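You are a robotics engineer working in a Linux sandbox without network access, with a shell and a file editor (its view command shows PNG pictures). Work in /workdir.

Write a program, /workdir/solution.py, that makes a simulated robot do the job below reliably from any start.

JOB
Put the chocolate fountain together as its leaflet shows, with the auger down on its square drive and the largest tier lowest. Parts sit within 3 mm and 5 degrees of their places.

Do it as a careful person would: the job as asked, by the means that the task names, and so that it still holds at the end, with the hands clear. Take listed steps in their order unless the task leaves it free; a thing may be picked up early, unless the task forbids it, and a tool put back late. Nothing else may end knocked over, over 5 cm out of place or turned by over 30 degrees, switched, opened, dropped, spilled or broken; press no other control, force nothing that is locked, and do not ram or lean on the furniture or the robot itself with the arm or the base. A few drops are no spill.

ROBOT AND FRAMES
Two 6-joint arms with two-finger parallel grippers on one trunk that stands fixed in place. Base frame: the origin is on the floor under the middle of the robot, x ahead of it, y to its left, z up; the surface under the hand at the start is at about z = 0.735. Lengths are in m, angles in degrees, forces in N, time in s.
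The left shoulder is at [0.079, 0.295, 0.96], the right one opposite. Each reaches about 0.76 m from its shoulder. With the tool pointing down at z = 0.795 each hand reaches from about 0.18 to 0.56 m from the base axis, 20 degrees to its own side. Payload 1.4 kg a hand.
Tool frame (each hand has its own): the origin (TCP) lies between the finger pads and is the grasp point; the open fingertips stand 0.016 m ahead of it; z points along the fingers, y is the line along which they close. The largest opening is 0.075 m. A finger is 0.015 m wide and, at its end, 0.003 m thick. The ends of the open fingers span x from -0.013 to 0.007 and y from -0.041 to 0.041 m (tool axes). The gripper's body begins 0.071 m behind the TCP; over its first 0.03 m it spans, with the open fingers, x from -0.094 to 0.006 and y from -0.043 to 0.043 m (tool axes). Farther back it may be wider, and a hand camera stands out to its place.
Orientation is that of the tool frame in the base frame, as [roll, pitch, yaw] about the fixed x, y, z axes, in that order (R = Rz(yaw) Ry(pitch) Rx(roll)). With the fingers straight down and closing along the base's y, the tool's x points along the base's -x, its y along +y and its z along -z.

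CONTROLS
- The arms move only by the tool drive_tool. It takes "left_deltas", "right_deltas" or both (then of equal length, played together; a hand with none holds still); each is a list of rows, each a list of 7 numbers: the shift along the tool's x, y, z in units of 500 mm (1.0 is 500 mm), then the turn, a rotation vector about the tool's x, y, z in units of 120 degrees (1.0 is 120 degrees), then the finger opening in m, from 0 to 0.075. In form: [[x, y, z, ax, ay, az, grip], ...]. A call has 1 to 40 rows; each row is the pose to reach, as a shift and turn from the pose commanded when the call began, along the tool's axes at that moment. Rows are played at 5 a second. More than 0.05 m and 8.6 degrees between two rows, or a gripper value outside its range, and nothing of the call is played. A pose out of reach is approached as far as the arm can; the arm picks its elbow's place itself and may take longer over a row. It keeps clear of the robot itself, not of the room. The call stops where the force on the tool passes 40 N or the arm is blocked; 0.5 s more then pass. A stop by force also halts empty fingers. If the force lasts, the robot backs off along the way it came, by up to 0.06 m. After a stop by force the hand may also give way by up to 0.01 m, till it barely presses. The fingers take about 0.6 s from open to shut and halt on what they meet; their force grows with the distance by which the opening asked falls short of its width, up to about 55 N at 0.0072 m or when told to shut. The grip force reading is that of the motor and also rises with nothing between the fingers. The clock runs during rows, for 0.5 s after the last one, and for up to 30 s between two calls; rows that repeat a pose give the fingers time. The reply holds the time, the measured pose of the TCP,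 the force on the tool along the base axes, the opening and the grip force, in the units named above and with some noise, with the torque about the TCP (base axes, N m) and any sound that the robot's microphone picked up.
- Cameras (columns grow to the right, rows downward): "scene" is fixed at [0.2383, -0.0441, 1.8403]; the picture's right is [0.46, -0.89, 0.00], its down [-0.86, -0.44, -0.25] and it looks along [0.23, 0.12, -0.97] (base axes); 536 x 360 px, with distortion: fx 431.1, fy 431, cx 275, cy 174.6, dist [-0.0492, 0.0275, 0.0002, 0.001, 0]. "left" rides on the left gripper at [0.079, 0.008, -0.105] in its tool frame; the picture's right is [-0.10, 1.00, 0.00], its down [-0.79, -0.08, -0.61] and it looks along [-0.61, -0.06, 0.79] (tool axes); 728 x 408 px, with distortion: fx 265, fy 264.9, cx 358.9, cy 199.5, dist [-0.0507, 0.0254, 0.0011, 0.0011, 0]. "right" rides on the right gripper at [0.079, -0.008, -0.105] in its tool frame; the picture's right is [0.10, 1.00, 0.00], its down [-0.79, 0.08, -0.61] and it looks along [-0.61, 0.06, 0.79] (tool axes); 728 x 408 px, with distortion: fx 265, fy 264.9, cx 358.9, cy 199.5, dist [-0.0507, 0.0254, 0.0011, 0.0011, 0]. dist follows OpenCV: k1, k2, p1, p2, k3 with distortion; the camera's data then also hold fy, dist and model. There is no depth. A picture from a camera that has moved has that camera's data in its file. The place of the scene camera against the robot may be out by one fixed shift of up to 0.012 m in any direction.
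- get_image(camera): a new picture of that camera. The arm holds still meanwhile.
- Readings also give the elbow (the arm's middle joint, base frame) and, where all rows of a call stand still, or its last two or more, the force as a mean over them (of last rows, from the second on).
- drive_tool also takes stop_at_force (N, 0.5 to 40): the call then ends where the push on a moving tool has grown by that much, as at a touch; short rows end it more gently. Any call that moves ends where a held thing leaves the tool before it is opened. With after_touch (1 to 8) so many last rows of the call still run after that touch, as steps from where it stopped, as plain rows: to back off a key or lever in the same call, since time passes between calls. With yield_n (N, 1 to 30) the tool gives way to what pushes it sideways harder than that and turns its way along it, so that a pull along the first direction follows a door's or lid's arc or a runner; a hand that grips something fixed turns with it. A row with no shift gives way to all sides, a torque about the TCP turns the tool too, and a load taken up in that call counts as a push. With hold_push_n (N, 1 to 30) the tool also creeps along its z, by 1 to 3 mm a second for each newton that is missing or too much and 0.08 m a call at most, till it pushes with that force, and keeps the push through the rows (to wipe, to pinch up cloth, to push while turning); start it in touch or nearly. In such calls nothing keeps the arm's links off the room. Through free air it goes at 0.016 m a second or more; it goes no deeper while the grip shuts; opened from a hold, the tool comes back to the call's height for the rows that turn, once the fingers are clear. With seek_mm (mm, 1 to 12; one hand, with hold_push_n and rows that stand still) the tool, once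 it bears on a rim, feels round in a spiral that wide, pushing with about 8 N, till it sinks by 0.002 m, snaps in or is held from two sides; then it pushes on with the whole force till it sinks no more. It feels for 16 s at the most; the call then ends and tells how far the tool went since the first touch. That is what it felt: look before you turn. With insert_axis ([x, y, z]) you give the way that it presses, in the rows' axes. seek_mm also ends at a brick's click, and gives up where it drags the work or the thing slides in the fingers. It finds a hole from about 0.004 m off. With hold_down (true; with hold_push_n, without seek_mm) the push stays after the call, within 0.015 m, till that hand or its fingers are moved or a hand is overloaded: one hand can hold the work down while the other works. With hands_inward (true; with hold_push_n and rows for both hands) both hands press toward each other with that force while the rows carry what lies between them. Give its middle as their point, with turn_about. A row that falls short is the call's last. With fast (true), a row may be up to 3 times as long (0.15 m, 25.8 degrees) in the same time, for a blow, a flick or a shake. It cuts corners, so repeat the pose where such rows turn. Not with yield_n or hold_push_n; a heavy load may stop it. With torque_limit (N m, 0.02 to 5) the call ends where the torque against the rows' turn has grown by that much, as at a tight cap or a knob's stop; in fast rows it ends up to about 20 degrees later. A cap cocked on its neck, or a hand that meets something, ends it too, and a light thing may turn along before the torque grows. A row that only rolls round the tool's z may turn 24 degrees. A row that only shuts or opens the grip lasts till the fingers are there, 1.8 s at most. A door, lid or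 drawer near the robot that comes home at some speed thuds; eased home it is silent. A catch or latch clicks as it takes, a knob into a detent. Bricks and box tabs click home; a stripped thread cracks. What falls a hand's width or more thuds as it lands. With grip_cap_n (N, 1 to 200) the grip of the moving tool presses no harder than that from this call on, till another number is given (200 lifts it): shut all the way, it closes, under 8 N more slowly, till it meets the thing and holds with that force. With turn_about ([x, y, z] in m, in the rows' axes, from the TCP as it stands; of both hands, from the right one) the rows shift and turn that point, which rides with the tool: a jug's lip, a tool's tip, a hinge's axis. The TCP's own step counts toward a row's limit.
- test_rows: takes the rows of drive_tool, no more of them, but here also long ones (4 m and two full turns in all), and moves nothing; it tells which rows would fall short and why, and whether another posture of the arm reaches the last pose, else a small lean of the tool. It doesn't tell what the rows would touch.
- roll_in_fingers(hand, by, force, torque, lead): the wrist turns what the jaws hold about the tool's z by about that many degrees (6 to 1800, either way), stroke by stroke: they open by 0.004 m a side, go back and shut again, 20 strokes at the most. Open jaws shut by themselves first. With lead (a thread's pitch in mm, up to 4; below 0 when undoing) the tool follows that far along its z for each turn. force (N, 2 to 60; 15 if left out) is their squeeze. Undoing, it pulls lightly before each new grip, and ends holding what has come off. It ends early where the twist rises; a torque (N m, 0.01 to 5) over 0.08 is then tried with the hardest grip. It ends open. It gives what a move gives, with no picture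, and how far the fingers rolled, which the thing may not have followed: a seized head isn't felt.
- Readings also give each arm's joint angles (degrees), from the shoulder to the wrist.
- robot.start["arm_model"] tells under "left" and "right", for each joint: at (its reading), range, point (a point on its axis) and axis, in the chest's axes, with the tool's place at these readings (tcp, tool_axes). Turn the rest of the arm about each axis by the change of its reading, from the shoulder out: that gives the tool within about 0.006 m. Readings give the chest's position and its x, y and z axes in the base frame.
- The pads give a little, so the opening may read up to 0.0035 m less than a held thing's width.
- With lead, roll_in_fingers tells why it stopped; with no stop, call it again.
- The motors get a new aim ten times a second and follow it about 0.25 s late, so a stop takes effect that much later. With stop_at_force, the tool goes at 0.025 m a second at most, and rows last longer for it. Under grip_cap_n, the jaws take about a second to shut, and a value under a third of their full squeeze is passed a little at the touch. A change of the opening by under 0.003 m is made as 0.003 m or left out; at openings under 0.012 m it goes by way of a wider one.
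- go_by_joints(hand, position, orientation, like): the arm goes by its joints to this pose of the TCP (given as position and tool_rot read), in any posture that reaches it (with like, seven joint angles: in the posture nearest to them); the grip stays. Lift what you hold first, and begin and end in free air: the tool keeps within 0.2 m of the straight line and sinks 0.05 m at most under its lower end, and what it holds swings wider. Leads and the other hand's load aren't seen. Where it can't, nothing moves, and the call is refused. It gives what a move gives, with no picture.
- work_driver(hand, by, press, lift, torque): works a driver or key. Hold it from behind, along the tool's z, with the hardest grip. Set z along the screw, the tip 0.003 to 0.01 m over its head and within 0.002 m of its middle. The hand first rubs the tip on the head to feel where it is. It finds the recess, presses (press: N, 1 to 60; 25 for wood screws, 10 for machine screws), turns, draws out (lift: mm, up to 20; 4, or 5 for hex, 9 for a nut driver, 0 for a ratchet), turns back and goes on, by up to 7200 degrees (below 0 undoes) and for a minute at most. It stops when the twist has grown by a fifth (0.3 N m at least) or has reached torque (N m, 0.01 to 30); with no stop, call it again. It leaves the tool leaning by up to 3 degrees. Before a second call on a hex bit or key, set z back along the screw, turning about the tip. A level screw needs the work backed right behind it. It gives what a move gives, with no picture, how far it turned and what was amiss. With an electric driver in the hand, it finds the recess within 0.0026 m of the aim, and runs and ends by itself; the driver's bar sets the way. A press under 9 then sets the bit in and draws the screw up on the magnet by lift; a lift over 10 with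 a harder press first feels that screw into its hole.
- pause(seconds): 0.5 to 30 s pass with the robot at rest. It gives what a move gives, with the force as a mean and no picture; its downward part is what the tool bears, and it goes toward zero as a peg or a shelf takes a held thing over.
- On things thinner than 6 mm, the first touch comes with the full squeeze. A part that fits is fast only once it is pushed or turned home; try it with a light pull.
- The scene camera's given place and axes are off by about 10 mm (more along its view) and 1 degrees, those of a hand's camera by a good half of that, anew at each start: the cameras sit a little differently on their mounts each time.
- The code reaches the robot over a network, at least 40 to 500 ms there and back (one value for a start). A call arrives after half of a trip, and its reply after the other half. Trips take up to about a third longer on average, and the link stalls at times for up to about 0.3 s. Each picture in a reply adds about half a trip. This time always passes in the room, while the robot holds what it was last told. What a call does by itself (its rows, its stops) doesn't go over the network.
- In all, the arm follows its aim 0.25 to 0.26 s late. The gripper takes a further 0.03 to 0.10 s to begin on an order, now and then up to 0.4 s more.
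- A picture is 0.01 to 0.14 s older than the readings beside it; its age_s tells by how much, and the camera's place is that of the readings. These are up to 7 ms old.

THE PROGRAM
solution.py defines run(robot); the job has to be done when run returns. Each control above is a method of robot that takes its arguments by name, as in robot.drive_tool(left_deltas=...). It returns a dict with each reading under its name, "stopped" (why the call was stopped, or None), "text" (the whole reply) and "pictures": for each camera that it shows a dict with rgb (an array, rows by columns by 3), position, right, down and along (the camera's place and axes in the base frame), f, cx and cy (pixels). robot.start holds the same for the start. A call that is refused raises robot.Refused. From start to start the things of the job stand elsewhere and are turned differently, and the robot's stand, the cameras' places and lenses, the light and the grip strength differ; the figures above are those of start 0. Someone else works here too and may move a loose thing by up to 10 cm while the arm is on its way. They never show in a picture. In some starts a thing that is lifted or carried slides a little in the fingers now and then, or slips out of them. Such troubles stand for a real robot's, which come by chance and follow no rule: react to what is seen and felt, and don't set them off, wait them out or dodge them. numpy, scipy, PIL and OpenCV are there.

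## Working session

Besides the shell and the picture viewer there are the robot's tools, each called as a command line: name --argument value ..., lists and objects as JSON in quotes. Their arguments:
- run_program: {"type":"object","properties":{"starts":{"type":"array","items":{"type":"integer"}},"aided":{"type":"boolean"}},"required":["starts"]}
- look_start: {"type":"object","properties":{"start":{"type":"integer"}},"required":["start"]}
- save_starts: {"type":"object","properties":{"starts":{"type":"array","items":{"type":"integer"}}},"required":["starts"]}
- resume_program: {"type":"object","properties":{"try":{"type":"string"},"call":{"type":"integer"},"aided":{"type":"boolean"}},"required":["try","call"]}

Start 0 reads:
clock: 0.0
left_position: [0.3294, 0.2186, 0.9833]
left_tool_rot: [179.7, -0.1, -180.0]
left_wrist_force: [-0.4, 0.3, 0.4]
left_wrist_torque: [0.02, 0.02, 0.01]
left_finger_gap: 0.0749
left_finger_force: 0.1
left_joint angles: [14.7, 11.4, 0.0, 91.3, 77.5, 90.3, 14.7]
left_elbow: [0.1301, 0.282, 1.2191]
right_position: [0.2642, -0.0671, 0.9836]
right_tool_rot: [-179.5, 0.0, -179.7]
right_wrist_force: [0.5, -0.3, -0.5]
right_wrist_torque: [0.05, -0.02, -0.01]
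right_finger_gap: 0.0749
right_finger_force: 0.1
right_joint angles: [43.4, 15.4, 0.0, 86.3, 78.7, 90.3, 43.1]
right_elbow: [0.1249, -0.2379, 1.2151]
chest position: [0.0001, -0.0, 0.96]
chest axes: [[1.0, 0.0, 0.0], [0.0, 1.0, 0.0], [0.0, 0.0, 1.0]]
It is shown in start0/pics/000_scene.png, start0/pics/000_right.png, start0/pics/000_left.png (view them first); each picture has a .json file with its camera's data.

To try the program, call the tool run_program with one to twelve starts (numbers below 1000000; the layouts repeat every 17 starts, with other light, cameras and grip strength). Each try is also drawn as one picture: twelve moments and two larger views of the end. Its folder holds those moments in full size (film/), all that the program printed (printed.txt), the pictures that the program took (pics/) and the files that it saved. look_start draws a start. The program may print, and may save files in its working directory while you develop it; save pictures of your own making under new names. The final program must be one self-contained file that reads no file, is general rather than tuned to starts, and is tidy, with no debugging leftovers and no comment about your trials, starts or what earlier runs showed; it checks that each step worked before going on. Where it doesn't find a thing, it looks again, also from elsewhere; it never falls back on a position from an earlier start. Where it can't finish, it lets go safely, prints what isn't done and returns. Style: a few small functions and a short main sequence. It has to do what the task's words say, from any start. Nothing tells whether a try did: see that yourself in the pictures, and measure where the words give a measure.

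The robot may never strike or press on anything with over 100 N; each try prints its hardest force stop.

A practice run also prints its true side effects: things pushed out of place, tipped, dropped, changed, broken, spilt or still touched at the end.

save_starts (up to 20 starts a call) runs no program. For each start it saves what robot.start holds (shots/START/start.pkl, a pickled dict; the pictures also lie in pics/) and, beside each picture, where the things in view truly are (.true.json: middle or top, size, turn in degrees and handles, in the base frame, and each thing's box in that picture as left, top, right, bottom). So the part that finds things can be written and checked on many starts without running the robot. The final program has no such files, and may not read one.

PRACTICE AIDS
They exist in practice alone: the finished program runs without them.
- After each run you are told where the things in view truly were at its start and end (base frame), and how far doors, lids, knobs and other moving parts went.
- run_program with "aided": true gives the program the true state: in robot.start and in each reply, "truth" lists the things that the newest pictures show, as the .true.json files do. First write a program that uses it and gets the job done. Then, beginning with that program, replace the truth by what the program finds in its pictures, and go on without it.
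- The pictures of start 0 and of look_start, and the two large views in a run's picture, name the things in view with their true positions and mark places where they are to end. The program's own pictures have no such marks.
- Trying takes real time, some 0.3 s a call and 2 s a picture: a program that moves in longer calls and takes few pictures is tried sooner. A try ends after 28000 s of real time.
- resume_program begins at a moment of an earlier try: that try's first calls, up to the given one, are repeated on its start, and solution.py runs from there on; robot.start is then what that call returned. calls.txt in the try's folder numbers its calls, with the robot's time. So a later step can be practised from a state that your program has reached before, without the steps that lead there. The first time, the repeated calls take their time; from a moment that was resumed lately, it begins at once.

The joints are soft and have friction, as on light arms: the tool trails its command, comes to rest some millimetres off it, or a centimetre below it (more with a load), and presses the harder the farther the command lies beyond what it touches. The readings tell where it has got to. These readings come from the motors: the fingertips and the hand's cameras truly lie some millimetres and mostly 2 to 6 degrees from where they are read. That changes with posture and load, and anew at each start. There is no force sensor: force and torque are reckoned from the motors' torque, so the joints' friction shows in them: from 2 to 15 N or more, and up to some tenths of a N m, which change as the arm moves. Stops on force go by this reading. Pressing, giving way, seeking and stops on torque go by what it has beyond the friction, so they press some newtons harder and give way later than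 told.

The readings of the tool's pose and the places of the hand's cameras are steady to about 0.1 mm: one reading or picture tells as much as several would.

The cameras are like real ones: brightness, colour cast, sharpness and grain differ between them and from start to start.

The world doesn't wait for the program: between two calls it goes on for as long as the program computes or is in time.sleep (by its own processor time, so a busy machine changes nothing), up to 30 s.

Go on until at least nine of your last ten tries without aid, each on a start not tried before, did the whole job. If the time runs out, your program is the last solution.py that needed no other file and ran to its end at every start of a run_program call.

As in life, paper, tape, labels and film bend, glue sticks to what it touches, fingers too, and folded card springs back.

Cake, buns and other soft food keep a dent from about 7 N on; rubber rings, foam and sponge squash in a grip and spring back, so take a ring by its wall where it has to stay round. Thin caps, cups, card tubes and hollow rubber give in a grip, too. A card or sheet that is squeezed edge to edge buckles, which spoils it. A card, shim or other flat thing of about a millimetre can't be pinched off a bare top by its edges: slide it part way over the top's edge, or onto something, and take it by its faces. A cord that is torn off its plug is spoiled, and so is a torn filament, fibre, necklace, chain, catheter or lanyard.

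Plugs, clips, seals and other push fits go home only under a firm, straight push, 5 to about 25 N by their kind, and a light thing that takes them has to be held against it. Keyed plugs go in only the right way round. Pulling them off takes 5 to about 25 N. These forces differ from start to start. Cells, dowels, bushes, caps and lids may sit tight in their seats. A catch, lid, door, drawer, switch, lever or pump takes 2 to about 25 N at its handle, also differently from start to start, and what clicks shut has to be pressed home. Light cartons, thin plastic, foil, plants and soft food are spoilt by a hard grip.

```bash
cd /workdir; ls -laR . | head -50; cat start0/pics/*.json; nproc; python3 -V
```

```text
.:
total 16
drwxr-xr-x  4 agent agent 4096 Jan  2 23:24 .
drwxr-xr-x 22 root  root  4096 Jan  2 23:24 ..
drwxr-xr-x  2 agent agent 4096 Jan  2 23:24 pics
drwxr-xr-x  3 agent agent 4096 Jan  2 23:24 start0

./pics:
total 8
drwxr-xr-x 2 agent agent 4096 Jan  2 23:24 .
drwxr-xr-x 4 agent agent 4096 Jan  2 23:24 ..

./start0:
total 12
drwxr-xr-x 3 agent agent 4096 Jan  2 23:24 .
drwxr-xr-x 4 agent agent 4096 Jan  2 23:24 ..
drwxr-xr-x 2 agent agent 4096 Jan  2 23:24 pics

./start0/pics:
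total 1168
drwxr-xr-x 2 agent agent   4096 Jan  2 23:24 .
drwxr-xr-x 3 agent agent   4096 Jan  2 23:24 ..
-rw-r--r-- 1 agent agent    273 Jan  1  1970 000_left.json
-rw-r--r-- 1 agent agent 407506 Jan  1  1970 000_left.png
-rw-r--r-- 1 agent agent    277 Jan  1  1970 000_right.json
-rw-r--r-- 1 agent agent 441045 Jan  1  1970 000_right.png
-rw-r--r-- 1 agent agent    275 Jan  1  1970 000_scene.json
-rw-r--r-- 1 agent agent 320407 Jan  1  1970 000_scene.png
{"position": [0.2509, 0.2259, 1.0885], "right": [0.0965, 0.9953, 0.004], "down": [0.788, -0.0788, 0.6106], "along": [0.608, -0.0557, -0.792], "f": 265.0, "cx": 358.9, "cy": 199.5, "fy": 264.9, "dist": [-0.0507, 0.0254, 0.0011, 0.0011, 0], "model": "radial", "age_s": 0.032}{"position": [0.185, -0.0748, 1.0883], "right": [-0.1034, 0.9946, -0.0104], "down": [0.7868, 0.0881, 0.6108], "along": [0.6085, 0.0551, -0.7917], "f": 265.0, "cx": 358.9, "cy": 199.5, "fy": 264.9, "dist": [-0.0507, 0.0254, 0.0011, 0.0011, 0], "model": "radial", "age_s": 0.039}{"position": [0.2383, -0.0441, 1.8403], "right": [0.4561, -0.8899, 0.0], "down": [-0.8609, -0.4413, -0.2531], "along": [0.2253, 0.1155, -0.9674], "f": 431.1, "cx": 275.0, "cy": 174.6, "fy": 431.0, "dist": [-0.0492, 0.0275, 0.0002, 0.001, 0], "model": "radial", "age_s": 0.06}2
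Python 3.13.15
```

View /workdir/start0/pics/000_scene.png

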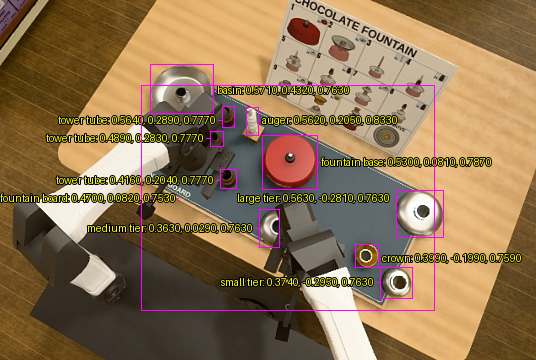

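View /workdir/start0/pics/000_right.png

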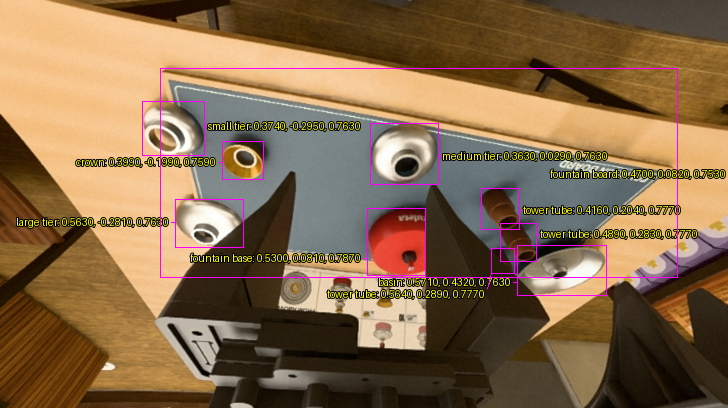

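View /workdir/start0/pics/000_left.png

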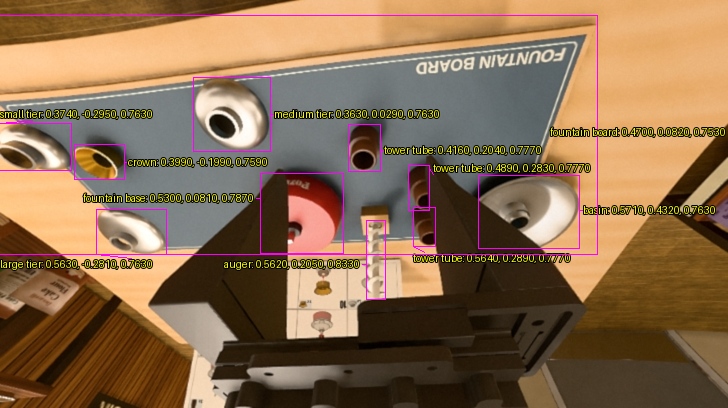

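save_starts --starts '[0,1,2,3,4,5,6,7,8,9,10,11,12,13,14,15,16]'

```text
shots/0: start.pkl, pics/000_scene.true.json, pics/000_right.true.json, pics/000_left.true.json
shots/1: start.pkl, pics/000_scene.true.json, pics/000_right.true.json, pics/000_left.true.json
shots/2: start.pkl, pics/000_scene.true.json, pics/000_right.true.json, pics/000_left.true.json
shots/3: start.pkl, pics/000_scene.true.json, pics/000_right.true.json, pics/000_left.true.json
shots/4: start.pkl, pics/000_scene.true.json, pics/000_right.true.json, pics/000_left.true.json
shots/5: start.pkl, pics/000_scene.true.json, pics/000_right.true.json, pics/000_left.true.json
shots/6: start.pkl, pics/000_scene.true.json, pics/000_right.true.json, pics/000_left.true.json
shots/7: start.pkl, pics/000_scene.true.json, pics/000_right.true.json, pics/000_left.true.json
shots/8: start.pkl, pics/000_scene.true.json, pics/000_right.true.json, pics/000_left.true.json
shots/9: start.pkl, pics/000_scene.true.json, pics/000_right.true.json, pics/000_left.true.json
shots/10: start.pkl, pics/000_scene.true.json, pics/000_right.true.json, pics/000_left.true.json
shots/11: start.pkl, pics/000_scene.true.json, pics/000_right.true.json, pics/000_left.true.json
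shots/12: start.pkl, pics/000_scene.true.json, pics/000_right.true.json, pics/000_left.true.json
shots/13: start.pkl, pics/000_scene.true.json, pics/000_right.true.json, pics/000_left.true.json
shots/14: start.pkl, pics/000_scene.true.json, pics/000_right.true.json, pics/000_left.true.json
shots/15: start.pkl, pics/000_scene.true.json, pics/000_right.true.json, pics/000_left.true.json
shots/16: start.pkl, pics/000_scene.true.json, pics/000_right.true.json, pics/000_left.true.json
```

```bash
cd /workdir; ls -R shots | head -30; cat shots/0/pics/*scene.true.json; python3 -c "
import pickle
d=pickle.load(open('shots/0/start.pkl','rb'))
for k,v in d.items():
    if k!='pictures': print(k,v)
for k,v in d['pictures'].items(): print(k,{a:b for a,b in v.items() if a!='rgb'})
"
```

```text
shots:
0
1
10
11
12
13
14
15
16
2
3
4
5
6
7
8
9

shots/0:
pics
start.pkl

shots/0/pics:
000_left.json
000_left.png
000_left.true.json
000_right.json
000_right.png
000_right.true.json
{"time_s": 0.0, "things": [{"name": "fountain base", "centre": [0.53, 0.081, 0.787], "size": [0.144, 0.144, 0.08], "yaw": -91.0, "tilt": 0, "foot_top_z": [0.747, 0.827], "box": [262, 135, 317, 189]}, {"name": "tower tube", "centre": [0.489, 0.283, 0.777], "size": [0.042, 0.042, 0.06], "yaw": -163.0, "tilt": 0, "foot_top_z": [0.747, 0.807], "box": [210, 131, 223, 146]}, {"name": "basin", "centre": [0.571, 0.432, 0.763], "size": [0.17, 0.17, 0.032], "yaw": 11.0, "tilt": 0, "foot_top_z": [0.747, 0.779], "box": [150, 64, 213, 113]}, {"name": "tower tube", "centre": [0.564, 0.289, 0.777], "size": [0.042, 0.042, 0.06], "yaw": 94.0, "tilt": 0, "foot_top_z": [0.747, 0.807], "box": [222, 106, 234, 127]}, {"name": "auger", "centre": [0.562, 0.205, 0.833], "size": [0.024, 0.024, 0.172], "yaw": -91.0, "tilt": 0, "foot_top_z":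 [0.747, 0.919], "box": [246, 107, 258, 135]}, {"name": "medium tier", "centre": [0.363, 0.029, 0.763], "size": [0.101, 0.101, 0.032], "yaw": 93.0, "tilt": 0, "foot_top_z": [0.747, 0.779], "box": [259, 209, 279, 247]}, {"name": "large tier", "centre": [0.563, -0.281, 0.763], "size": [0.125, 0.125, 0.032], "yaw": 157.0, "tilt": 0, "foot_top_z": [0.747, 0.779], "box": [396, 190, 443, 237]}, {"name": "tower tube", "centre": [0.416, 0.204, 0.777], "size": [0.042, 0.042, 0.06], "yaw": -156.0, "tilt": 0, "foot_top_z": [0.747, 0.807], "box": [220, 169, 236, 188]}, {"name": "crown", "centre": [0.399, -0.199, 0.759], "size": [0.057, 0.057, 0.024], "yaw": -15.0, "tilt": 0, "foot_top_z": [0.747, 0.771], "box": [355, 244, 378, 267]}, {"name": "small tier", "centre": [0.374, -0.295, 0.763], "size": [0.077, 0.077, 0.032], "yaw": 19.0, "tilt": 0, "foot_top_z": [0.747, 0.779], "box": [380, 267, 412, 298]}, {"name": "fountain board", "centre": [0.47, 0.082, 0.753], "size": [0.76, 0.33, 0.036], "yaw": -91.0, "tilt": 0, "foot_top_z": [0.735, 0.771], "box": [141, 85, 434, 310]}]}stopped None
text clock: 0.0
left_position: [0.3294, 0.2186, 0.9833]
left_tool_rot: [179.7, -0.1, -180.0]
left_wrist_force: [-0.4, 0.3, 0.4]
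left_wrist_torque: [0.02, 0.02, 0.01]
left_finger_gap: 0.0749
left_finger_force: 0.1
left_joint angles: [14.7, 11.4, 0.0, 91.3, 77.5, 90.3, 14.7]
left_elbow: [0.1301, 0.282, 1.2191]
right_position: [0.2642, -0.0671, 0.9836]
right_tool_rot: [-179.5, 0.0, -179.7]
right_wrist_force: [0.5, -0.3, -0.5]
right_wrist_torque: [0.05, -0.02, -0.01]
right_finger_gap: 0.0749
right_finger_force: 0.1
right_joint angles: [43.4, 15.4, 0.0, 86.3, 78.7, 90.3, 43.1]
right_elbow: [0.1249, -0.2379, 1.2151]
chest position: [0.0001, -0.0, 0.96]
chest axes: [[1.0, 0.0, 0.0], [0.0, 1.0, 0.0], [0.0, 0.0, 1.0]]
clock 0.0
left_position [0.3294, 0.2186, 0.9833]
left_tool_rot [179.7, -0.1, -180.0]
left_wrist_force [-0.4, 0.3, 0.4]
left_wrist_torque [0.02, 0.02, 0.01]
left_finger_gap 0.0749
left_finger_force 0.1
left_joint angles [14.7, 11.4, 0.0, 91.3, 77.5, 90.3, 14.7]
left_elbow [0.1301, 0.282, 1.2191]
right_position [0.2642, -0.0671, 0.9836]
right_tool_rot [-179.5, 0.0, -179.7]
right_wrist_force [0.5, -0.3, -0.5]
right_wrist_torque [0.05, -0.02, -0.01]
right_finger_gap 0.0749
right_finger_force 0.1
right_joint angles [43.4, 15.4, 0.0, 86.3, 78.7, 90.3, 43.1]
right_elbow [0.1249, -0.2379, 1.2151]
chest position [0.0001, -0.0, 0.96]
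chest axes [[1.0, 0.0, 0.0], [0.0, 1.0, 0.0], [0.0, 0.0, 1.0]]
arm_model {'left': {'at': [14.73, 11.37, 0.0, 91.29, 77.52, 90.31, 14.71], 'range': [[-148.0, 173.0], [-88.0, 118.0], [0.0, 0.0], [2.0, 175.0], [-88.0, 88.0], [2.0, 178.0], [-118.0, 118.0]], 'point': [[0.06, 0.3, -0.0409], [0.0793, 0.2949, 0.0], [0.0793, 0.2949, 0.0], [0.1297, 0.2817, 0.2588], [0.3736, 0.2175, 0.2636], [0.4116, 0.2076, 0.1895], [0.3733, 0.2178, 0.1543]], 'axis': [[0.0, 0.0, -1.0], [0.2543, 0.9671, 0.0], [0.0, 0.0, 0.0], [0.2543, 0.9671, 0.0], [0.2543, 0.9671, 0.0], [0.9671, -0.2543, -0.0032], [0.0017, -0.0061, 1.0]], 'slides': [False, False, False, False, False, False, False], 'tcp': [0.3291, 0.2186, 0.0234], 'tool_axes': [[-1.0, 0.0004, 0.0017], [0.0004, 1.0, 0.0061], [-0.0017, 0.0061, -1.0]]}, 'right': {'at': [43.36, 15.36, 0.0, 86.26, 78.74, 90.33, 43.1], 'range': [[-148.0, 173.0], [-88.0, 118.0], [0.0, 0.0], [2.0, 175.0], [-88.0, 88.0], [2.0, 178.0], [-118.0, 118.0]], 'point': [[0.06, -0.3, -0.0409], [0.0745, -0.2863, 0.0], [0.0745, -0.2863, 0.0], [0.1254, -0.2382, 0.2546], [0.3086, -0.0652, 0.264], [0.337, -0.0384, 0.1897], [0.3083, -0.0658, 0.1547]], 'axis': [[0.0, 0.0, 1.0], [-0.6865, 0.7271, 0.0], [0.0, 0.0, 0.0], [-0.6865, 0.7271, 0.0], [-0.6865, 0.7271, 0.0], [-0.7271, -0.6865, 0.0064], [-0.0007, -0.0086, -1.0]], 'slides': [False, False, False, False, False, False, False], 'tcp': [0.2642, -0.0672, 0.0237], 'tool_axes': [[-1.0, -0.0044, 0.0008], [-0.0044, 1.0, -0.0086], [-0.0007, -0.0086, -1.0]]}}
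scene {'position': array([ 0.2383, -0.0441,  1.8403]), 'right': array([ 0.4561, -0.8899,  0.    ]), 'down': array([-0.8609, -0.4413, -0.2531]), 'along': array([ 0.2253,  0.1155, -0.9674]), 'f': 431.1, 'cx': 275.0, 'cy': 174.6, 'fy': 431.0, 'dist': array([-0.0492,  0.0275,  0.0002,  0.001 ,  0.    ]), 'model': 'radial', 'age_s': 0.06}
right {'position': array([ 0.185 , -0.0748,  1.0883]), 'right': array([-0.1034,  0.9946, -0.0104]), 'down': array([0.7868, 0.0881, 0.6108]), 'along': array([ 0.6085,  0.0551, -0.7917]), 'f': 265.0, 'cx': 358.9, 'cy': 199.5, 'fy': 264.9, 'dist': array([-0.0507,  0.0254,  0.0011,  0.0011,  0.    ]), 'model': 'radial', 'age_s': 0.039}
left {'position': array([0.2509, 0.2259, 1.0885]), 'right': array([0.0965, 0.9953, 0.004 ]), 'down': array([ 0.788 , -0.0788,  0.6106]), 'along': array([ 0.608 , -0.0557, -0.792 ]), 'f': 265.0, 'cx': 358.9, 'cy': 199.5, 'fy': 264.9, 'dist': array([-0.0507,  0.0254,  0.0011,  0.0011,  0.    ]), 'model': 'radial', 'age_s': 0.032}
```

```bash
cd /workdir; mkdir -p tmp; cat > tmp/m.py <<'E'
import pickle,json,numpy as np,cv2
ims=[]
for s in range(17):
    d=pickle.load(open(f'shots/{s}/start.pkl','rb'))
    im=d['pictures']['scene']['rgb'][:,:,::-1].copy()
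    print(s,im.shape,d['pictures']['scene']['position'],d['pictures']['scene']['f'],d['pictures']['left']['rgb'].shape,d['pictures']['left']['f'],d['left_position'],d['right_position'],d['chest position'])
    T={}
    for c in('scene','left','right'):
        for t in json.load(open(f'shots/{s}/pics/000_{c}.true.json'))['things']:
            T[(t['name'],tuple(t['centre']))]=t
    for k in sorted(T): print('   ',k,T[k]['size'],T[k]['yaw'],T[k]['tilt'],T[k]['foot_top_z'])
    im=cv2.resize(im,(536,360))
    cv2.putText(im,str(s),(5,25),0,1,(0,255,0),2)
    ims.append(im)
ims.append(ims[0]*0)
cv2.imwrite('tmp/a.png',np.vstack([np.hstack(ims[i*3:i*3+3]) for i in range(3)]))
cv2.imwrite('tmp/b.png',np.vstack([np.hstack(ims[i*3:i*3+3]) for i in range(3,6)]))
E
python3 tmp/m.py
```

```text
0 (360, 536, 3) [ 0.2383 -0.0441  1.8403] 431.1 (408, 728, 3) 265.0 [0.3294, 0.2186, 0.9833] [0.2642, -0.0671, 0.9836] [0.0001, -0.0, 0.96]
    ('auger', (0.562, 0.205, 0.833)) [0.024, 0.024, 0.172] -91.0 0 [0.747, 0.919]
    ('basin', (0.571, 0.432, 0.763)) [0.17, 0.17, 0.032] 11.0 0 [0.747, 0.779]
    ('crown', (0.399, -0.199, 0.759)) [0.057, 0.057, 0.024] -15.0 0 [0.747, 0.771]
    ('fountain base', (0.53, 0.081, 0.787)) [0.144, 0.144, 0.08] -91.0 0 [0.747, 0.827]
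    ('fountain board', (0.47, 0.082, 0.753)) [0.76, 0.33, 0.036] -91.0 0 [0.735, 0.771]
    ('large tier', (0.563, -0.281, 0.763)) [0.125, 0.125, 0.032] 157.0 0 [0.747, 0.779]
    ('medium tier', (0.363, 0.029, 0.763)) [0.101, 0.101, 0.032] 93.0 0 [0.747, 0.779]
    ('small tier', (0.374, -0.295, 0.763)) [0.077, 0.077, 0.032] 19.0 0 [0.747, 0.779]
    ('tower tube', (0.416, 0.204, 0.777)) [0.042, 0.042, 0.06] -156.0 0 [0.747, 0.807]
    ('tower tube', (0.489, 0.283, 0.777)) [0.042, 0.042, 0.06] -163.0 0 [0.747, 0.807]
    ('tower tube', (0.564, 0.289, 0.777)) [0.042, 0.042, 0.06] 94.0 0 [0.747, 0.807]
1 (360, 536, 3) [0.1333 0.8665 1.8386] 466.0 (408, 728, 3) 265.0 [0.3106, 0.1211, 0.9843] [0.3153, -0.1102, 0.984] [0.0, 0.0, 0.9599]
    ('auger', (0.462, 0.132, 0.833)) [0.024, 0.024, 0.172] -89.0 0 [0.747, 0.919]
    ('basin', (0.433, 0.378, 0.763)) [0.17, 0.17, 0.032] -82.0 0 [0.747, 0.779]
    ('crown', (0.437, -0.134, 0.759)) [0.057, 0.057, 0.024] 166.0 0 [0.747, 0.771]
    ('fountain base', (0.433, 0.007, 0.787)) [0.144, 0.144, 0.08] -89.0 0 [0.747, 0.827]
    ('fountain board', (0.373, 0.006, 0.753)) [0.76, 0.33, 0.036] -89.0 0 [0.735, 0.771]
    ('fountain leaflet', (0.699, 0.061, 0.868)) [0.42, 0.193, 0.265] -102.0 0 [0.735, 1.0]
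    ('large tier', (0.535, -0.308, 0.763)) [0.125, 0.125, 0.032] 70.0 0 [0.747, 0.779]
    ('medium tier', (0.307, -0.147, 0.763)) [0.101, 0.101, 0.032] -21.0 0 [0.747, 0.779]
    ('small tier', (0.391, -0.29, 0.763)) [0.077, 0.077, 0.032] -104.0 0 [0.747, 0.779]
    ('tower tube', (0.257, 0.284, 0.777)) [0.042, 0.042, 0.06] 150.0 0 [0.747, 0.807]
    ('tower tube', (0.296, 0.148, 0.777)) [0.042, 0.042, 0.06] 5.0 0 [0.747, 0.807]
    ('tower tube', (0.45, 0.239, 0.777)) [0.042, 0.042, 0.06] 173.0 0 [0.747, 0.807]
2 (360, 536, 3) [ 0.0221 -1.0132  1.5344] 466.0 (408, 728, 3) 265.0 [0.2978, 0.1523, 0.984] [0.2604, -0.0798, 0.9847] [0.0003, 0.0001, 0.9599]
    ('auger', (0.416, 0.155, 0.833)) [0.024, 0.024, 0.172] -90.0 0 [0.747, 0.919]
    ('basin', (0.387, 0.305, 0.763)) [0.17, 0.17, 0.032] -90.0 0 [0.747, 0.779]
    ('crown', (0.39, -0.163, 0.759)) [0.057, 0.057, 0.024] -15.0 0 [0.747, 0.771]
    ('fountain base', (0.386, 0.03, 0.787)) [0.144, 0.144, 0.08] -90.0 0 [0.747, 0.827]
    ('fountain board', (0.326, 0.03, 0.753)) [0.76, 0.33, 0.036] -90.0 0 [0.735, 0.771]
    ('fountain leaflet', (0.622, 0.017, 0.868)) [0.42, 0.193, 0.265] -85.0 0 [0.735, 1.0]
    ('large tier', (0.399, -0.308, 0.763)) [0.125, 0.125, 0.032] -18.0 0 [0.747, 0.779]
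    ('medium tier', (0.289, -0.156, 0.763)) [0.101, 0.101, 0.032] -91.0 0 [0.747, 0.779]
    ('small tier', (0.259, -0.27, 0.763)) [0.077, 0.077, 0.032] -90.0 0 [0.747, 0.779]
    ('tower tube', (0.193, 0.051, 0.777)) [0.042, 0.042, 0.06] -19.0 0 [0.747, 0.807]
    ('tower tube', (0.222, 0.17, 0.777)) [0.042, 0.042, 0.06] 77.0 0 [0.747, 0.807]
    ('tower tube', (0.34, 0.146, 0.777)) [0.042, 0.042, 0.06] 142.0 0 [0.747, 0.807]
3 (360, 536, 3) [ 0.0772 -0.0806  1.7937] 466.0 (408, 728, 3) 265.0 [0.2804, 0.1822, 1.0159] [0.2703, -0.0465, 0.9844] [-0.0, -0.0001, 0.9602]
    ('auger', (0.415, 0.15, 0.833)) [0.024, 0.024, 0.172] -90.0 0 [0.747, 0.919]
    ('basin', (0.435, 0.369, 0.763)) [0.17, 0.17, 0.032] 135.0 0 [0.747, 0.779]
    ('crown', (0.255, 0.032, 0.759)) [0.057, 0.057, 0.024] -128.0 0 [0.747, 0.771]
    ('fountain base', (0.385, 0.025, 0.787)) [0.144, 0.144, 0.08] -90.0 0 [0.747, 0.827]
    ('fountain board', (0.325, 0.025, 0.753)) [0.76, 0.33, 0.036] -90.0 0 [0.735, 0.771]
    ('fountain leaflet', (0.641, -0.033, 0.868)) [0.42, 0.193, 0.265] -83.0 0 [0.735, 1.0]
    ('large tier', (0.435, -0.274, 0.763)) [0.125, 0.125, 0.032] 89.0 0 [0.747, 0.779]
    ('medium tier', (0.275, -0.145, 0.763)) [0.101, 0.101, 0.032] -90.0 0 [0.747, 0.779]
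    ('small tier', (0.253, -0.295, 0.763)) [0.077, 0.077, 0.032] -54.0 0 [0.747, 0.779]
    ('tower tube', (0.261, 0.471, 0.755)) [0.042, 0.042, 0.06] -12.0 90 [0.73, 0.781]
    ('tower tube', (0.347, 0.144, 0.777)) [0.042, 0.042, 0.06] 56.0 0 [0.747, 0.807]
    ('tower tube', (0.428, 0.211, 0.777)) [0.042, 0.042, 0.06] -169.0 0 [0.747, 0.807]
4 (360, 536, 3) [0.1327 0.7197 1.4794] 466.0 (408, 728, 3) 265.0 [0.2993, 0.148, 1.0106] [0.3056, -0.1325, 0.9847] [-0.0, 0.0, 0.96]
    ('auger', (0.409, 0.131, 0.833)) [0.024, 0.024, 0.172] -90.0 0 [0.747, 0.919]
    ('basin', (0.372, 0.354, 0.763)) [0.17, 0.17, 0.032] -79.0 0 [0.747, 0.779]
    ('crown', (0.393, -0.145, 0.759)) [0.057, 0.057, 0.024] 95.0 0 [0.747, 0.771]
    ('fountain base', (0.358, 0.018, 0.787)) [0.144, 0.144, 0.08] 176.0 0 [0.747, 0.827]
    ('fountain board', (0.318, 0.006, 0.753)) [0.76, 0.33, 0.036] -90.0 0 [0.735, 0.771]
    ('fountain leaflet', (0.642, -0.083, 0.868)) [0.42, 0.193, 0.265] -103.0 0 [0.735, 1.0]
    ('large tier', (0.396, -0.269, 0.763)) [0.125, 0.125, 0.032] -90.0 0 [0.747, 0.779]
    ('medium tier', (0.267, -0.163, 0.763)) [0.101, 0.101, 0.032] -90.0 0 [0.747, 0.779]
    ('small tier', (0.254, -0.354, 0.763)) [0.077, 0.077, 0.032] -157.0 0 [0.747, 0.779]
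    ('tower tube', (0.192, 0.199, 0.777)) [0.042, 0.042, 0.06] -157.0 0 [0.747, 0.807]
    ('tower tube', (0.234, 0.336, 0.777)) [0.042, 0.042, 0.06] -16.0 0 [0.747, 0.807]
    ('tower tube', (0.413, 0.193, 0.777)) [0.042, 0.042, 0.06] -22.0 0 [0.747, 0.807]
5 (360, 536, 3) [-0.0274 -0.1956  2.1035] 466.0 (408, 728, 3) 265.0 [0.2698, 0.0442, 0.9844] [0.3312, -0.2806, 0.9845] [-0.0, 0.0001, 0.9601]
    ('auger', (0.465, 0.0, 0.833)) [0.024, 0.024, 0.172] -90.0 0 [0.747, 0.919]
    ('basin', (0.446, 0.183, 0.763)) [0.17, 0.17, 0.032] -7.0 0 [0.747, 0.779]
    ('crown', (0.28, -0.179, 0.759)) [0.057, 0.057, 0.024] 55.0 0 [0.747, 0.771]
    ('fountain base', (0.435, -0.125, 0.787)) [0.144, 0.144, 0.08] -90.0 0 [0.747, 0.827]
    ('fountain board', (0.375, -0.125, 0.753)) [0.76, 0.33, 0.036] -90.0 0 [0.735, 0.771]
    ('fountain leaflet', (0.679, -0.087, 0.868)) [0.42, 0.193, 0.265] -87.0 0 [0.735, 1.0]
    ('large tier', (0.528, -0.467, 0.76)) [0.125, 0.125, 0.032] 77.0 9 [0.732, 0.788]
    ('medium tier', (0.325, -0.295, 0.763)) [0.101, 0.101, 0.032] -90.0 0 [0.747, 0.779]
    ('small tier', (0.31, -0.425, 0.763)) [0.077, 0.077, 0.032] -90.0 0 [0.747, 0.779]
    ('tower tube', (0.238, 0.046, 0.777)) [0.042, 0.042, 0.06] 92.0 0 [0.747, 0.807]
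    ('tower tube', (0.261, -0.093, 0.777)) [0.042, 0.042, 0.06] -40.0 0 [0.747, 0.807]
    ('tower tube', (0.308, 0.016, 0.777)) [0.042, 0.042, 0.06] 119.0 0 [0.747, 0.807]
6 (360, 536, 3) [ 0.2188 -0.233   1.7939] 431.6 (408, 728, 3) 265.0 [0.2681, 0.4531, 1.0281] [0.2901, -0.1643, 0.9848] [-0.0001, 0.0001, 0.9601]
    ('auger', (0.565, 0.1, 0.833)) [0.024, 0.024, 0.172] -90.0 0 [0.747, 0.919]
    ('basin', (0.535, 0.25, 0.763)) [0.17, 0.17, 0.032] -90.0 0 [0.747, 0.779]
    ('crown', (0.539, -0.137, 0.759)) [0.057, 0.057, 0.024] 170.0 0 [0.747, 0.771]
    ('fountain base', (0.406, 0.012, 0.787)) [0.144, 0.144, 0.08] -170.0 0 [0.747, 0.827]
    ('fountain board', (0.475, -0.025, 0.753)) [0.76, 0.33, 0.036] -90.0 0 [0.735, 0.771]
    ('large tier', (0.558, -0.363, 0.763)) [0.125, 0.125, 0.032] -147.0 0 [0.747, 0.779]
    ('medium tier', (0.411, -0.183, 0.763)) [0.101, 0.101, 0.032] 162.0 0 [0.747, 0.779]
    ('small tier', (0.41, -0.325, 0.763)) [0.077, 0.077, 0.032] -90.0 0 [0.747, 0.779]
    ('tower tube', (0.36, 0.135, 0.777)) [0.042, 0.042, 0.06] -73.0 0 [0.747, 0.807]
    ('tower tube', (0.381, 0.342, 0.777)) [0.042, 0.042, 0.06] -11.0 0 [0.747, 0.807]
    ('tower tube', (0.39, 0.212, 0.777)) [0.042, 0.042, 0.06] -90.0 0 [0.747, 0.807]
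7 (360, 536, 3) [ 0.1429 -0.8225  1.0619] 466.0 (408, 728, 3) 265.0 [0.2957, 0.1531, 0.9843] [0.3067, -0.1295, 0.9832] [-0.0, 0.0001, 0.96]
    ('auger', (0.415, 0.15, 0.833)) [0.024, 0.024, 0.172] -90.0 0 [0.747, 0.919]
    ('basin', (0.385, 0.3, 0.763)) [0.17, 0.17, 0.032] -90.0 0 [0.747, 0.779]
    ('crown', (0.391, -0.12, 0.759)) [0.057, 0.057, 0.024] 23.0 0 [0.747, 0.771]
    ('fountain base', (0.385, 0.025, 0.787)) [0.144, 0.144, 0.08] -90.0 0 [0.747, 0.827]
    ('fountain board', (0.325, 0.025, 0.753)) [0.76, 0.33, 0.036] -90.0 0 [0.735, 0.771]
    ('fountain leaflet', (0.645, 0.09, 0.868)) [0.42, 0.193, 0.265] -89.0 0 [0.735, 1.0]
    ('large tier', (0.403, -0.267, 0.763)) [0.125, 0.125, 0.032] -90.0 0 [0.747, 0.779]
    ('medium tier', (0.275, -0.145, 0.763)) [0.101, 0.101, 0.032] -90.0 0 [0.747, 0.779]
    ('small tier', (0.26, -0.323, 0.763)) [0.077, 0.077, 0.032] 130.0 0 [0.747, 0.779]
    ('tower tube', (0.226, 0.097, 0.777)) [0.042, 0.042, 0.06] 78.0 0 [0.747, 0.807]
    ('tower tube', (0.234, 0.381, 0.777)) [0.042, 0.042, 0.06] 31.0 0 [0.747, 0.807]
    ('tower tube', (0.263, 0.027, 0.777)) [0.042, 0.042, 0.06] -159.0 0 [0.747, 0.807]
8 (360, 536, 3) [0.2361 0.2159 1.7989] 375.9 (408, 728, 3) 265.0 [0.3097, 0.125, 0.9842] [0.2681, -0.4524, 0.9823] [-0.0001, 0.0001, 0.9598]
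    ('auger', (0.565, 0.15, 0.833)) [0.024, 0.024, 0.172] -90.0 0 [0.747, 0.919]
    ('basin', (0.533, 0.352, 0.763)) [0.17, 0.17, 0.032] -88.0 0 [0.747, 0.779]
    ('crown', (0.518, -0.108, 0.759)) [0.057, 0.057, 0.024] -166.0 0 [0.747, 0.771]
    ('fountain base', (0.535, 0.025, 0.787)) [0.144, 0.144, 0.08] -90.0 0 [0.747, 0.827]
    ('fountain board', (0.475, 0.025, 0.753)) [0.76, 0.33, 0.036] -90.0 0 [0.735, 0.771]
    ('large tier', (0.618, -0.305, 0.763)) [0.125, 0.125, 0.032] -169.0 3 [0.742, 0.784]
    ('medium tier', (0.393, -0.093, 0.763)) [0.101, 0.101, 0.032] -88.0 0 [0.747, 0.779]
    ('small tier', (0.434, -0.303, 0.763)) [0.077, 0.077, 0.032] -14.0 0 [0.747, 0.779]
    ('tower tube', (0.367, 0.263, 0.777)) [0.042, 0.042, 0.06] -46.0 0 [0.747, 0.807]
    ('tower tube', (0.373, 0.348, 0.777)) [0.042, 0.042, 0.06] 178.0 0 [0.747, 0.807]
    ('tower tube', (0.457, 0.184, 0.777)) [0.042, 0.042, 0.06] -72.0 0 [0.747, 0.807]
9 (360, 536, 3) [ 0.0345 -0.8448  1.2056] 466.0 (408, 728, 3) 265.0 [0.2703, 0.0428, 0.9846] [0.2806, -0.1796, 1.0292] [-0.0, -0.0001, 0.96]
    ('auger', (0.412, 0.039, 0.833)) [0.024, 0.024, 0.172] -90.0 0 [0.747, 0.919]
    ('basin', (0.425, 0.276, 0.763)) [0.17, 0.17, 0.032] -116.0 0 [0.747, 0.779]
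    ('crown', (0.44, -0.208, 0.759)) [0.057, 0.057, 0.024] -84.0 0 [0.747, 0.771]
    ('fountain base', (0.381, -0.086, 0.787)) [0.144, 0.144, 0.08] -90.0 0 [0.747, 0.827]
    ('fountain board', (0.321, -0.085, 0.753)) [0.76, 0.33, 0.036] -90.0 0 [0.735, 0.771]
    ('fountain leaflet', (0.636, -0.107, 0.868)) [0.42, 0.193, 0.265] -84.0 0 [0.735, 1.0]
    ('large tier', (0.4, -0.361, 0.763)) [0.125, 0.125, 0.032] -90.0 0 [0.747, 0.779]
    ('medium tier', (0.27, -0.255, 0.763)) [0.101, 0.101, 0.032] -90.0 0 [0.747, 0.779]
    ('small tier', (0.272, -0.4, 0.763)) [0.077, 0.077, 0.032] -99.0 0 [0.747, 0.779]
    ('tower tube', (0.197, 0.092, 0.777)) [0.042, 0.042, 0.06] -146.0 0 [0.747, 0.807]
    ('tower tube', (0.232, 0.277, 0.777)) [0.042, 0.042, 0.06] -124.0 0 [0.747, 0.807]
    ('tower tube', (0.234, 0.02, 0.777)) [0.042, 0.042, 0.06] 146.0 0 [0.747, 0.807]
10 (360, 536, 3) [-0.2548 -1.2726  1.7756] 466.0 (408, 728, 3) 265.0 [0.3001, 0.1449, 0.9847] [0.2504, -0.1065, 1.0305] [-0.0, -0.0002, 0.96]
    ('auger', (0.512, 0.1, 0.833)) [0.024, 0.024, 0.172] -89.0 0 [0.747, 0.919]
    ('basin', (0.435, 0.295, 0.763)) [0.17, 0.17, 0.032] 74.0 0 [0.747, 0.779]
    ('crown', (0.296, -0.002, 0.759)) [0.057, 0.057, 0.024] -74.0 0 [0.747, 0.771]
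    ('fountain base', (0.483, -0.025, 0.787)) [0.144, 0.144, 0.08] -89.0 0 [0.747, 0.827]
    ('fountain board', (0.423, -0.026, 0.753)) [0.76, 0.33, 0.036] -89.0 0 [0.735, 0.771]
    ('large tier', (0.502, -0.362, 0.763)) [0.125, 0.125, 0.032] 128.0 0 [0.747, 0.779]
    ('medium tier', (0.375, -0.196, 0.763)) [0.101, 0.101, 0.032] -89.0 0 [0.747, 0.779]
    ('small tier', (0.536, -0.17, 0.763)) [0.077, 0.077, 0.032] 141.0 0 [0.747, 0.779]
    ('tower tube', (0.272, 0.401, 0.756)) [0.042, 0.042, 0.06] -172.0 90 [0.732, 0.779]
    ('tower tube', (0.338, 0.081, 0.777)) [0.042, 0.042, 0.06] -89.0 0 [0.747, 0.807]
    ('tower tube', (0.438, 0.101, 0.777)) [0.042, 0.042, 0.06] -149.0 0 [0.747, 0.807]
11 (360, 536, 3) [ 0.0878 -0.6692  1.4896] 375.8 (408, 728, 3) 265.0 [0.2975, 0.149, 0.9839] [0.2545, -0.096, 1.0288] [-0.0, 0.0, 0.96]
    ('auger', (0.465, 0.15, 0.833)) [0.024, 0.024, 0.172] -90.0 0 [0.747, 0.919]
    ('basin', (0.415, 0.415, 0.761)) [0.17, 0.17, 0.032] -5.0 10 [0.73, 0.793]
    ('crown', (0.411, -0.119, 0.759)) [0.057, 0.057, 0.024] 14.0 0 [0.747, 0.771]
    ('fountain base', (0.435, 0.025, 0.787)) [0.144, 0.144, 0.08] -90.0 0 [0.747, 0.827]
    ('fountain board', (0.375, 0.025, 0.753)) [0.76, 0.33, 0.036] -90.0 0 [0.735, 0.771]
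    ('fountain leaflet', (0.673, 0.019, 0.868)) [0.42, 0.193, 0.265] -92.0 0 [0.735, 1.0]
    ('large tier', (0.328, -0.333, 0.763)) [0.125, 0.125, 0.032] 169.0 0 [0.747, 0.779]
    ('medium tier', (0.476, -0.279, 0.763)) [0.101, 0.101, 0.032] 103.0 0 [0.747, 0.779]
    ('small tier', (0.265, -0.033, 0.763)) [0.077, 0.077, 0.032] -164.0 0 [0.747, 0.779]
    ('tower tube', (0.281, 0.098, 0.777)) [0.042, 0.042, 0.06] 112.0 0 [0.747, 0.807]
    ('tower tube', (0.289, 0.279, 0.777)) [0.042, 0.042, 0.06] 84.0 0 [0.747, 0.807]
    ('tower tube', (0.365, 0.244, 0.777)) [0.042, 0.042, 0.06] -118.0 0 [0.747, 0.807]
12 (360, 536, 3) [ 0.1253 -0.108   1.8315] 466.0 (408, 728, 3) 265.0 [0.2827, 0.1765, 1.0056] [0.2818, -0.4351, 0.9815] [-0.0001, 0.0001, 0.9599]
    ('auger', (0.46, 0.169, 0.833)) [0.024, 0.024, 0.172] -89.0 0 [0.747, 0.919]
    ('basin', (0.434, 0.382, 0.763)) [0.17, 0.17, 0.032] -108.0 0 [0.747, 0.779]
    ('crown', (0.3, 0.005, 0.759)) [0.057, 0.057, 0.024] -53.0 0 [0.747, 0.771]
    ('fountain base', (0.432, 0.044, 0.787)) [0.144, 0.144, 0.08] -89.0 0 [0.747, 0.827]
    ('fountain board', (0.372, 0.043, 0.753)) [0.76, 0.33, 0.036] -89.0 0 [0.735, 0.771]
    ('large tier', (0.462, -0.313, 0.763)) [0.125, 0.125, 0.032] 111.0 0 [0.747, 0.779]
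    ('medium tier', (0.31, -0.136, 0.763)) [0.101, 0.101, 0.032] -145.0 0 [0.747, 0.779]
    ('small tier', (0.289, -0.289, 0.763)) [0.077, 0.077, 0.032] 17.0 0 [0.747, 0.779]
    ('tower tube', (0.259, 0.128, 0.777)) [0.042, 0.042, 0.06] -154.0 0 [0.747, 0.807]
    ('tower tube', (0.269, 0.38, 0.777)) [0.042, 0.042, 0.06] -56.0 0 [0.747, 0.807]
    ('tower tube', (0.422, -0.087, 0.777)) [0.042, 0.042, 0.06] -133.0 0 [0.747, 0.807]
13 (360, 536, 3) [-0.0566 -0.7771  1.1898] 466.0 (408, 728, 3) 265.0 [0.3007, 0.1434, 0.984] [0.3075, -0.1278, 0.9839] [-0.0001, 0.0002, 0.9599]
    ('auger', (0.462, 0.116, 0.833)) [0.024, 0.024, 0.172] -90.0 0 [0.747, 0.919]
    ('basin', (0.441, 0.349, 0.763)) [0.17, 0.17, 0.032] 9.0 0 [0.747, 0.779]
    ('crown', (0.293, -0.065, 0.759)) [0.057, 0.057, 0.024] 161.0 0 [0.747, 0.771]
    ('fountain base', (0.431, -0.008, 0.787)) [0.144, 0.144, 0.08] -90.0 0 [0.747, 0.827]
    ('fountain board', (0.371, -0.008, 0.753)) [0.76, 0.33, 0.036] -90.0 0 [0.735, 0.771]
    ('fountain leaflet', (0.663, 0.001, 0.868)) [0.42, 0.193, 0.265] -87.0 0 [0.735, 1.0]
    ('large tier', (0.461, -0.363, 0.763)) [0.125, 0.125, 0.032] -81.0 0 [0.747, 0.779]
    ('medium tier', (0.283, -0.217, 0.763)) [0.101, 0.101, 0.032] 64.0 0 [0.747, 0.779]
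    ('small tier', (0.253, -0.397, 0.761)) [0.077, 0.077, 0.032] -8.0 16 [0.734, 0.788]
    ('tower tube', (0.241, 0.019, 0.777)) [0.042, 0.042, 0.06] -55.0 0 [0.747, 0.807]
    ('tower tube', (0.271, 0.109, 0.777)) [0.042, 0.042, 0.06] 151.0 0 [0.747, 0.807]
    ('tower tube', (0.411, 0.139, 0.777)) [0.042, 0.042, 0.06] 75.0 0 [0.747, 0.807]
14 (360, 536, 3) [0.1107 0.7609 1.4111] 400.6 (408, 728, 3) 265.0 [0.255, 0.0946, 1.0254] [0.3088, -0.123, 0.9836] [0.0, -0.0, 0.96]
    ('auger', (0.414, 0.139, 0.833)) [0.024, 0.024, 0.172] -90.0 0 [0.747, 0.919]
    ('basin', (0.443, 0.342, 0.763)) [0.17, 0.17, 0.032] -177.0 0 [0.747, 0.779]
    ('crown', (0.418, -0.126, 0.759)) [0.057, 0.057, 0.024] -90.0 0 [0.747, 0.771]
    ('fountain base', (0.384, 0.014, 0.787)) [0.144, 0.144, 0.08] -90.0 0 [0.747, 0.827]
    ('fountain board', (0.324, 0.015, 0.753)) [0.76, 0.33, 0.036] -90.0 0 [0.735, 0.771]
    ('fountain leaflet', (0.644, 0.065, 0.868)) [0.42, 0.193, 0.265] -90.0 0 [0.735, 1.0]
    ('large tier', (0.476, -0.281, 0.763)) [0.125, 0.125, 0.032] -94.0 0 [0.747, 0.779]
    ('medium tier', (0.234, -0.161, 0.763)) [0.101, 0.101, 0.032] -27.0 0 [0.747, 0.779]
    ('small tier', (0.26, -0.356, 0.763)) [0.077, 0.077, 0.032] 124.0 0 [0.747, 0.779]
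    ('tower tube', (0.202, 0.132, 0.777)) [0.042, 0.042, 0.06] 65.0 0 [0.747, 0.807]
    ('tower tube', (0.251, 0.391, 0.777)) [0.042, 0.042, 0.06] 165.0 0 [0.747, 0.807]
    ('tower tube', (0.263, 0.012, 0.777)) [0.042, 0.042, 0.06] -116.0 0 [0.747, 0.807]
15 (360, 536, 3) [0.0551 0.1607 2.1072] 466.0 (408, 728, 3) 265.0 [0.2693, 0.4496, 0.9825] [0.2947, -0.1557, 0.984] [0.0001, -0.0, 0.96]
    ('auger', (0.515, 0.1, 0.833)) [0.024, 0.024, 0.172] -90.0 0 [0.747, 0.919]
    ('basin', (0.552, 0.301, 0.763)) [0.17, 0.17, 0.032] -93.0 0 [0.747, 0.779]
    ('crown', (0.49, -0.177, 0.759)) [0.057, 0.057, 0.024] -79.0 0 [0.747, 0.771]
    ('fountain base', (0.485, -0.025, 0.787)) [0.144, 0.144, 0.08] -90.0 0 [0.747, 0.827]
    ('fountain board', (0.425, -0.025, 0.753)) [0.76, 0.33, 0.036] -90.0 0 [0.735, 0.771]
    ('large tier', (0.563, -0.34, 0.763)) [0.125, 0.125, 0.032] 91.0 0 [0.747, 0.779]
    ('medium tier', (0.333, -0.248, 0.763)) [0.101, 0.101, 0.032] 127.0 0 [0.747, 0.779]
    ('small tier', (0.352, -0.081, 0.763)) [0.077, 0.077, 0.032] -92.0 0 [0.747, 0.779]
    ('tower tube', (0.288, 0.035, 0.777)) [0.042, 0.042, 0.06] 69.0 0 [0.747, 0.807]
    ('tower tube', (0.296, 0.182, 0.777)) [0.042, 0.042, 0.06] -126.0 0 [0.747, 0.807]
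    ('tower tube', (0.46, 0.093, 0.777)) [0.042, 0.042, 0.06] -46.0 0 [0.747, 0.807]
16 (360, 536, 3) [ 0.2348 -0.8592  1.4552] 367.9 (408, 728, 3) 265.0 [0.2907, 0.4135, 0.9837] [0.3335, -0.2099, 0.9849] [0.0001, 0.0001, 0.9599]
    ('auger', (0.515, 0.0, 0.833)) [0.024, 0.024, 0.172] -90.0 0 [0.747, 0.919]
    ('basin', (0.527, 0.224, 0.763)) [0.17, 0.17, 0.032] -38.0 0 [0.747, 0.779]
    ('crown', (0.52, -0.265, 0.759)) [0.057, 0.057, 0.024] -90.0 0 [0.747, 0.771]
    ('fountain base', (0.491, -0.133, 0.787)) [0.144, 0.144, 0.08] -178.0 0 [0.747, 0.827]
    ('fountain board', (0.425, -0.125, 0.753)) [0.76, 0.33, 0.036] -90.0 0 [0.735, 0.771]
    ('fountain leaflet', (0.726, -0.146, 0.868)) [0.42, 0.193, 0.265] -87.0 0 [0.735, 1.0]
    ('large tier', (0.517, -0.382, 0.763)) [0.125, 0.125, 0.032] 102.0 0 [0.747, 0.779]
    ('medium tier', (0.347, -0.324, 0.763)) [0.101, 0.101, 0.032] -155.0 0 [0.747, 0.779]
    ('small tier', (0.365, -0.52, 0.76)) [0.077, 0.077, 0.032] 120.0 14 [0.732, 0.788]
    ('tower tube', (0.205, 0.318, 0.756)) [0.042, 0.042, 0.06] 176.0 90 [0.733, 0.779]
    ('tower tube', (0.355, -0.191, 0.777)) [0.042, 0.042, 0.06] 18.0 0 [0.747, 0.807]
    ('tower tube', (0.468, 0.023, 0.777)) [0.042, 0.042, 0.06] 174.0 0 [0.747, 0.807]
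```

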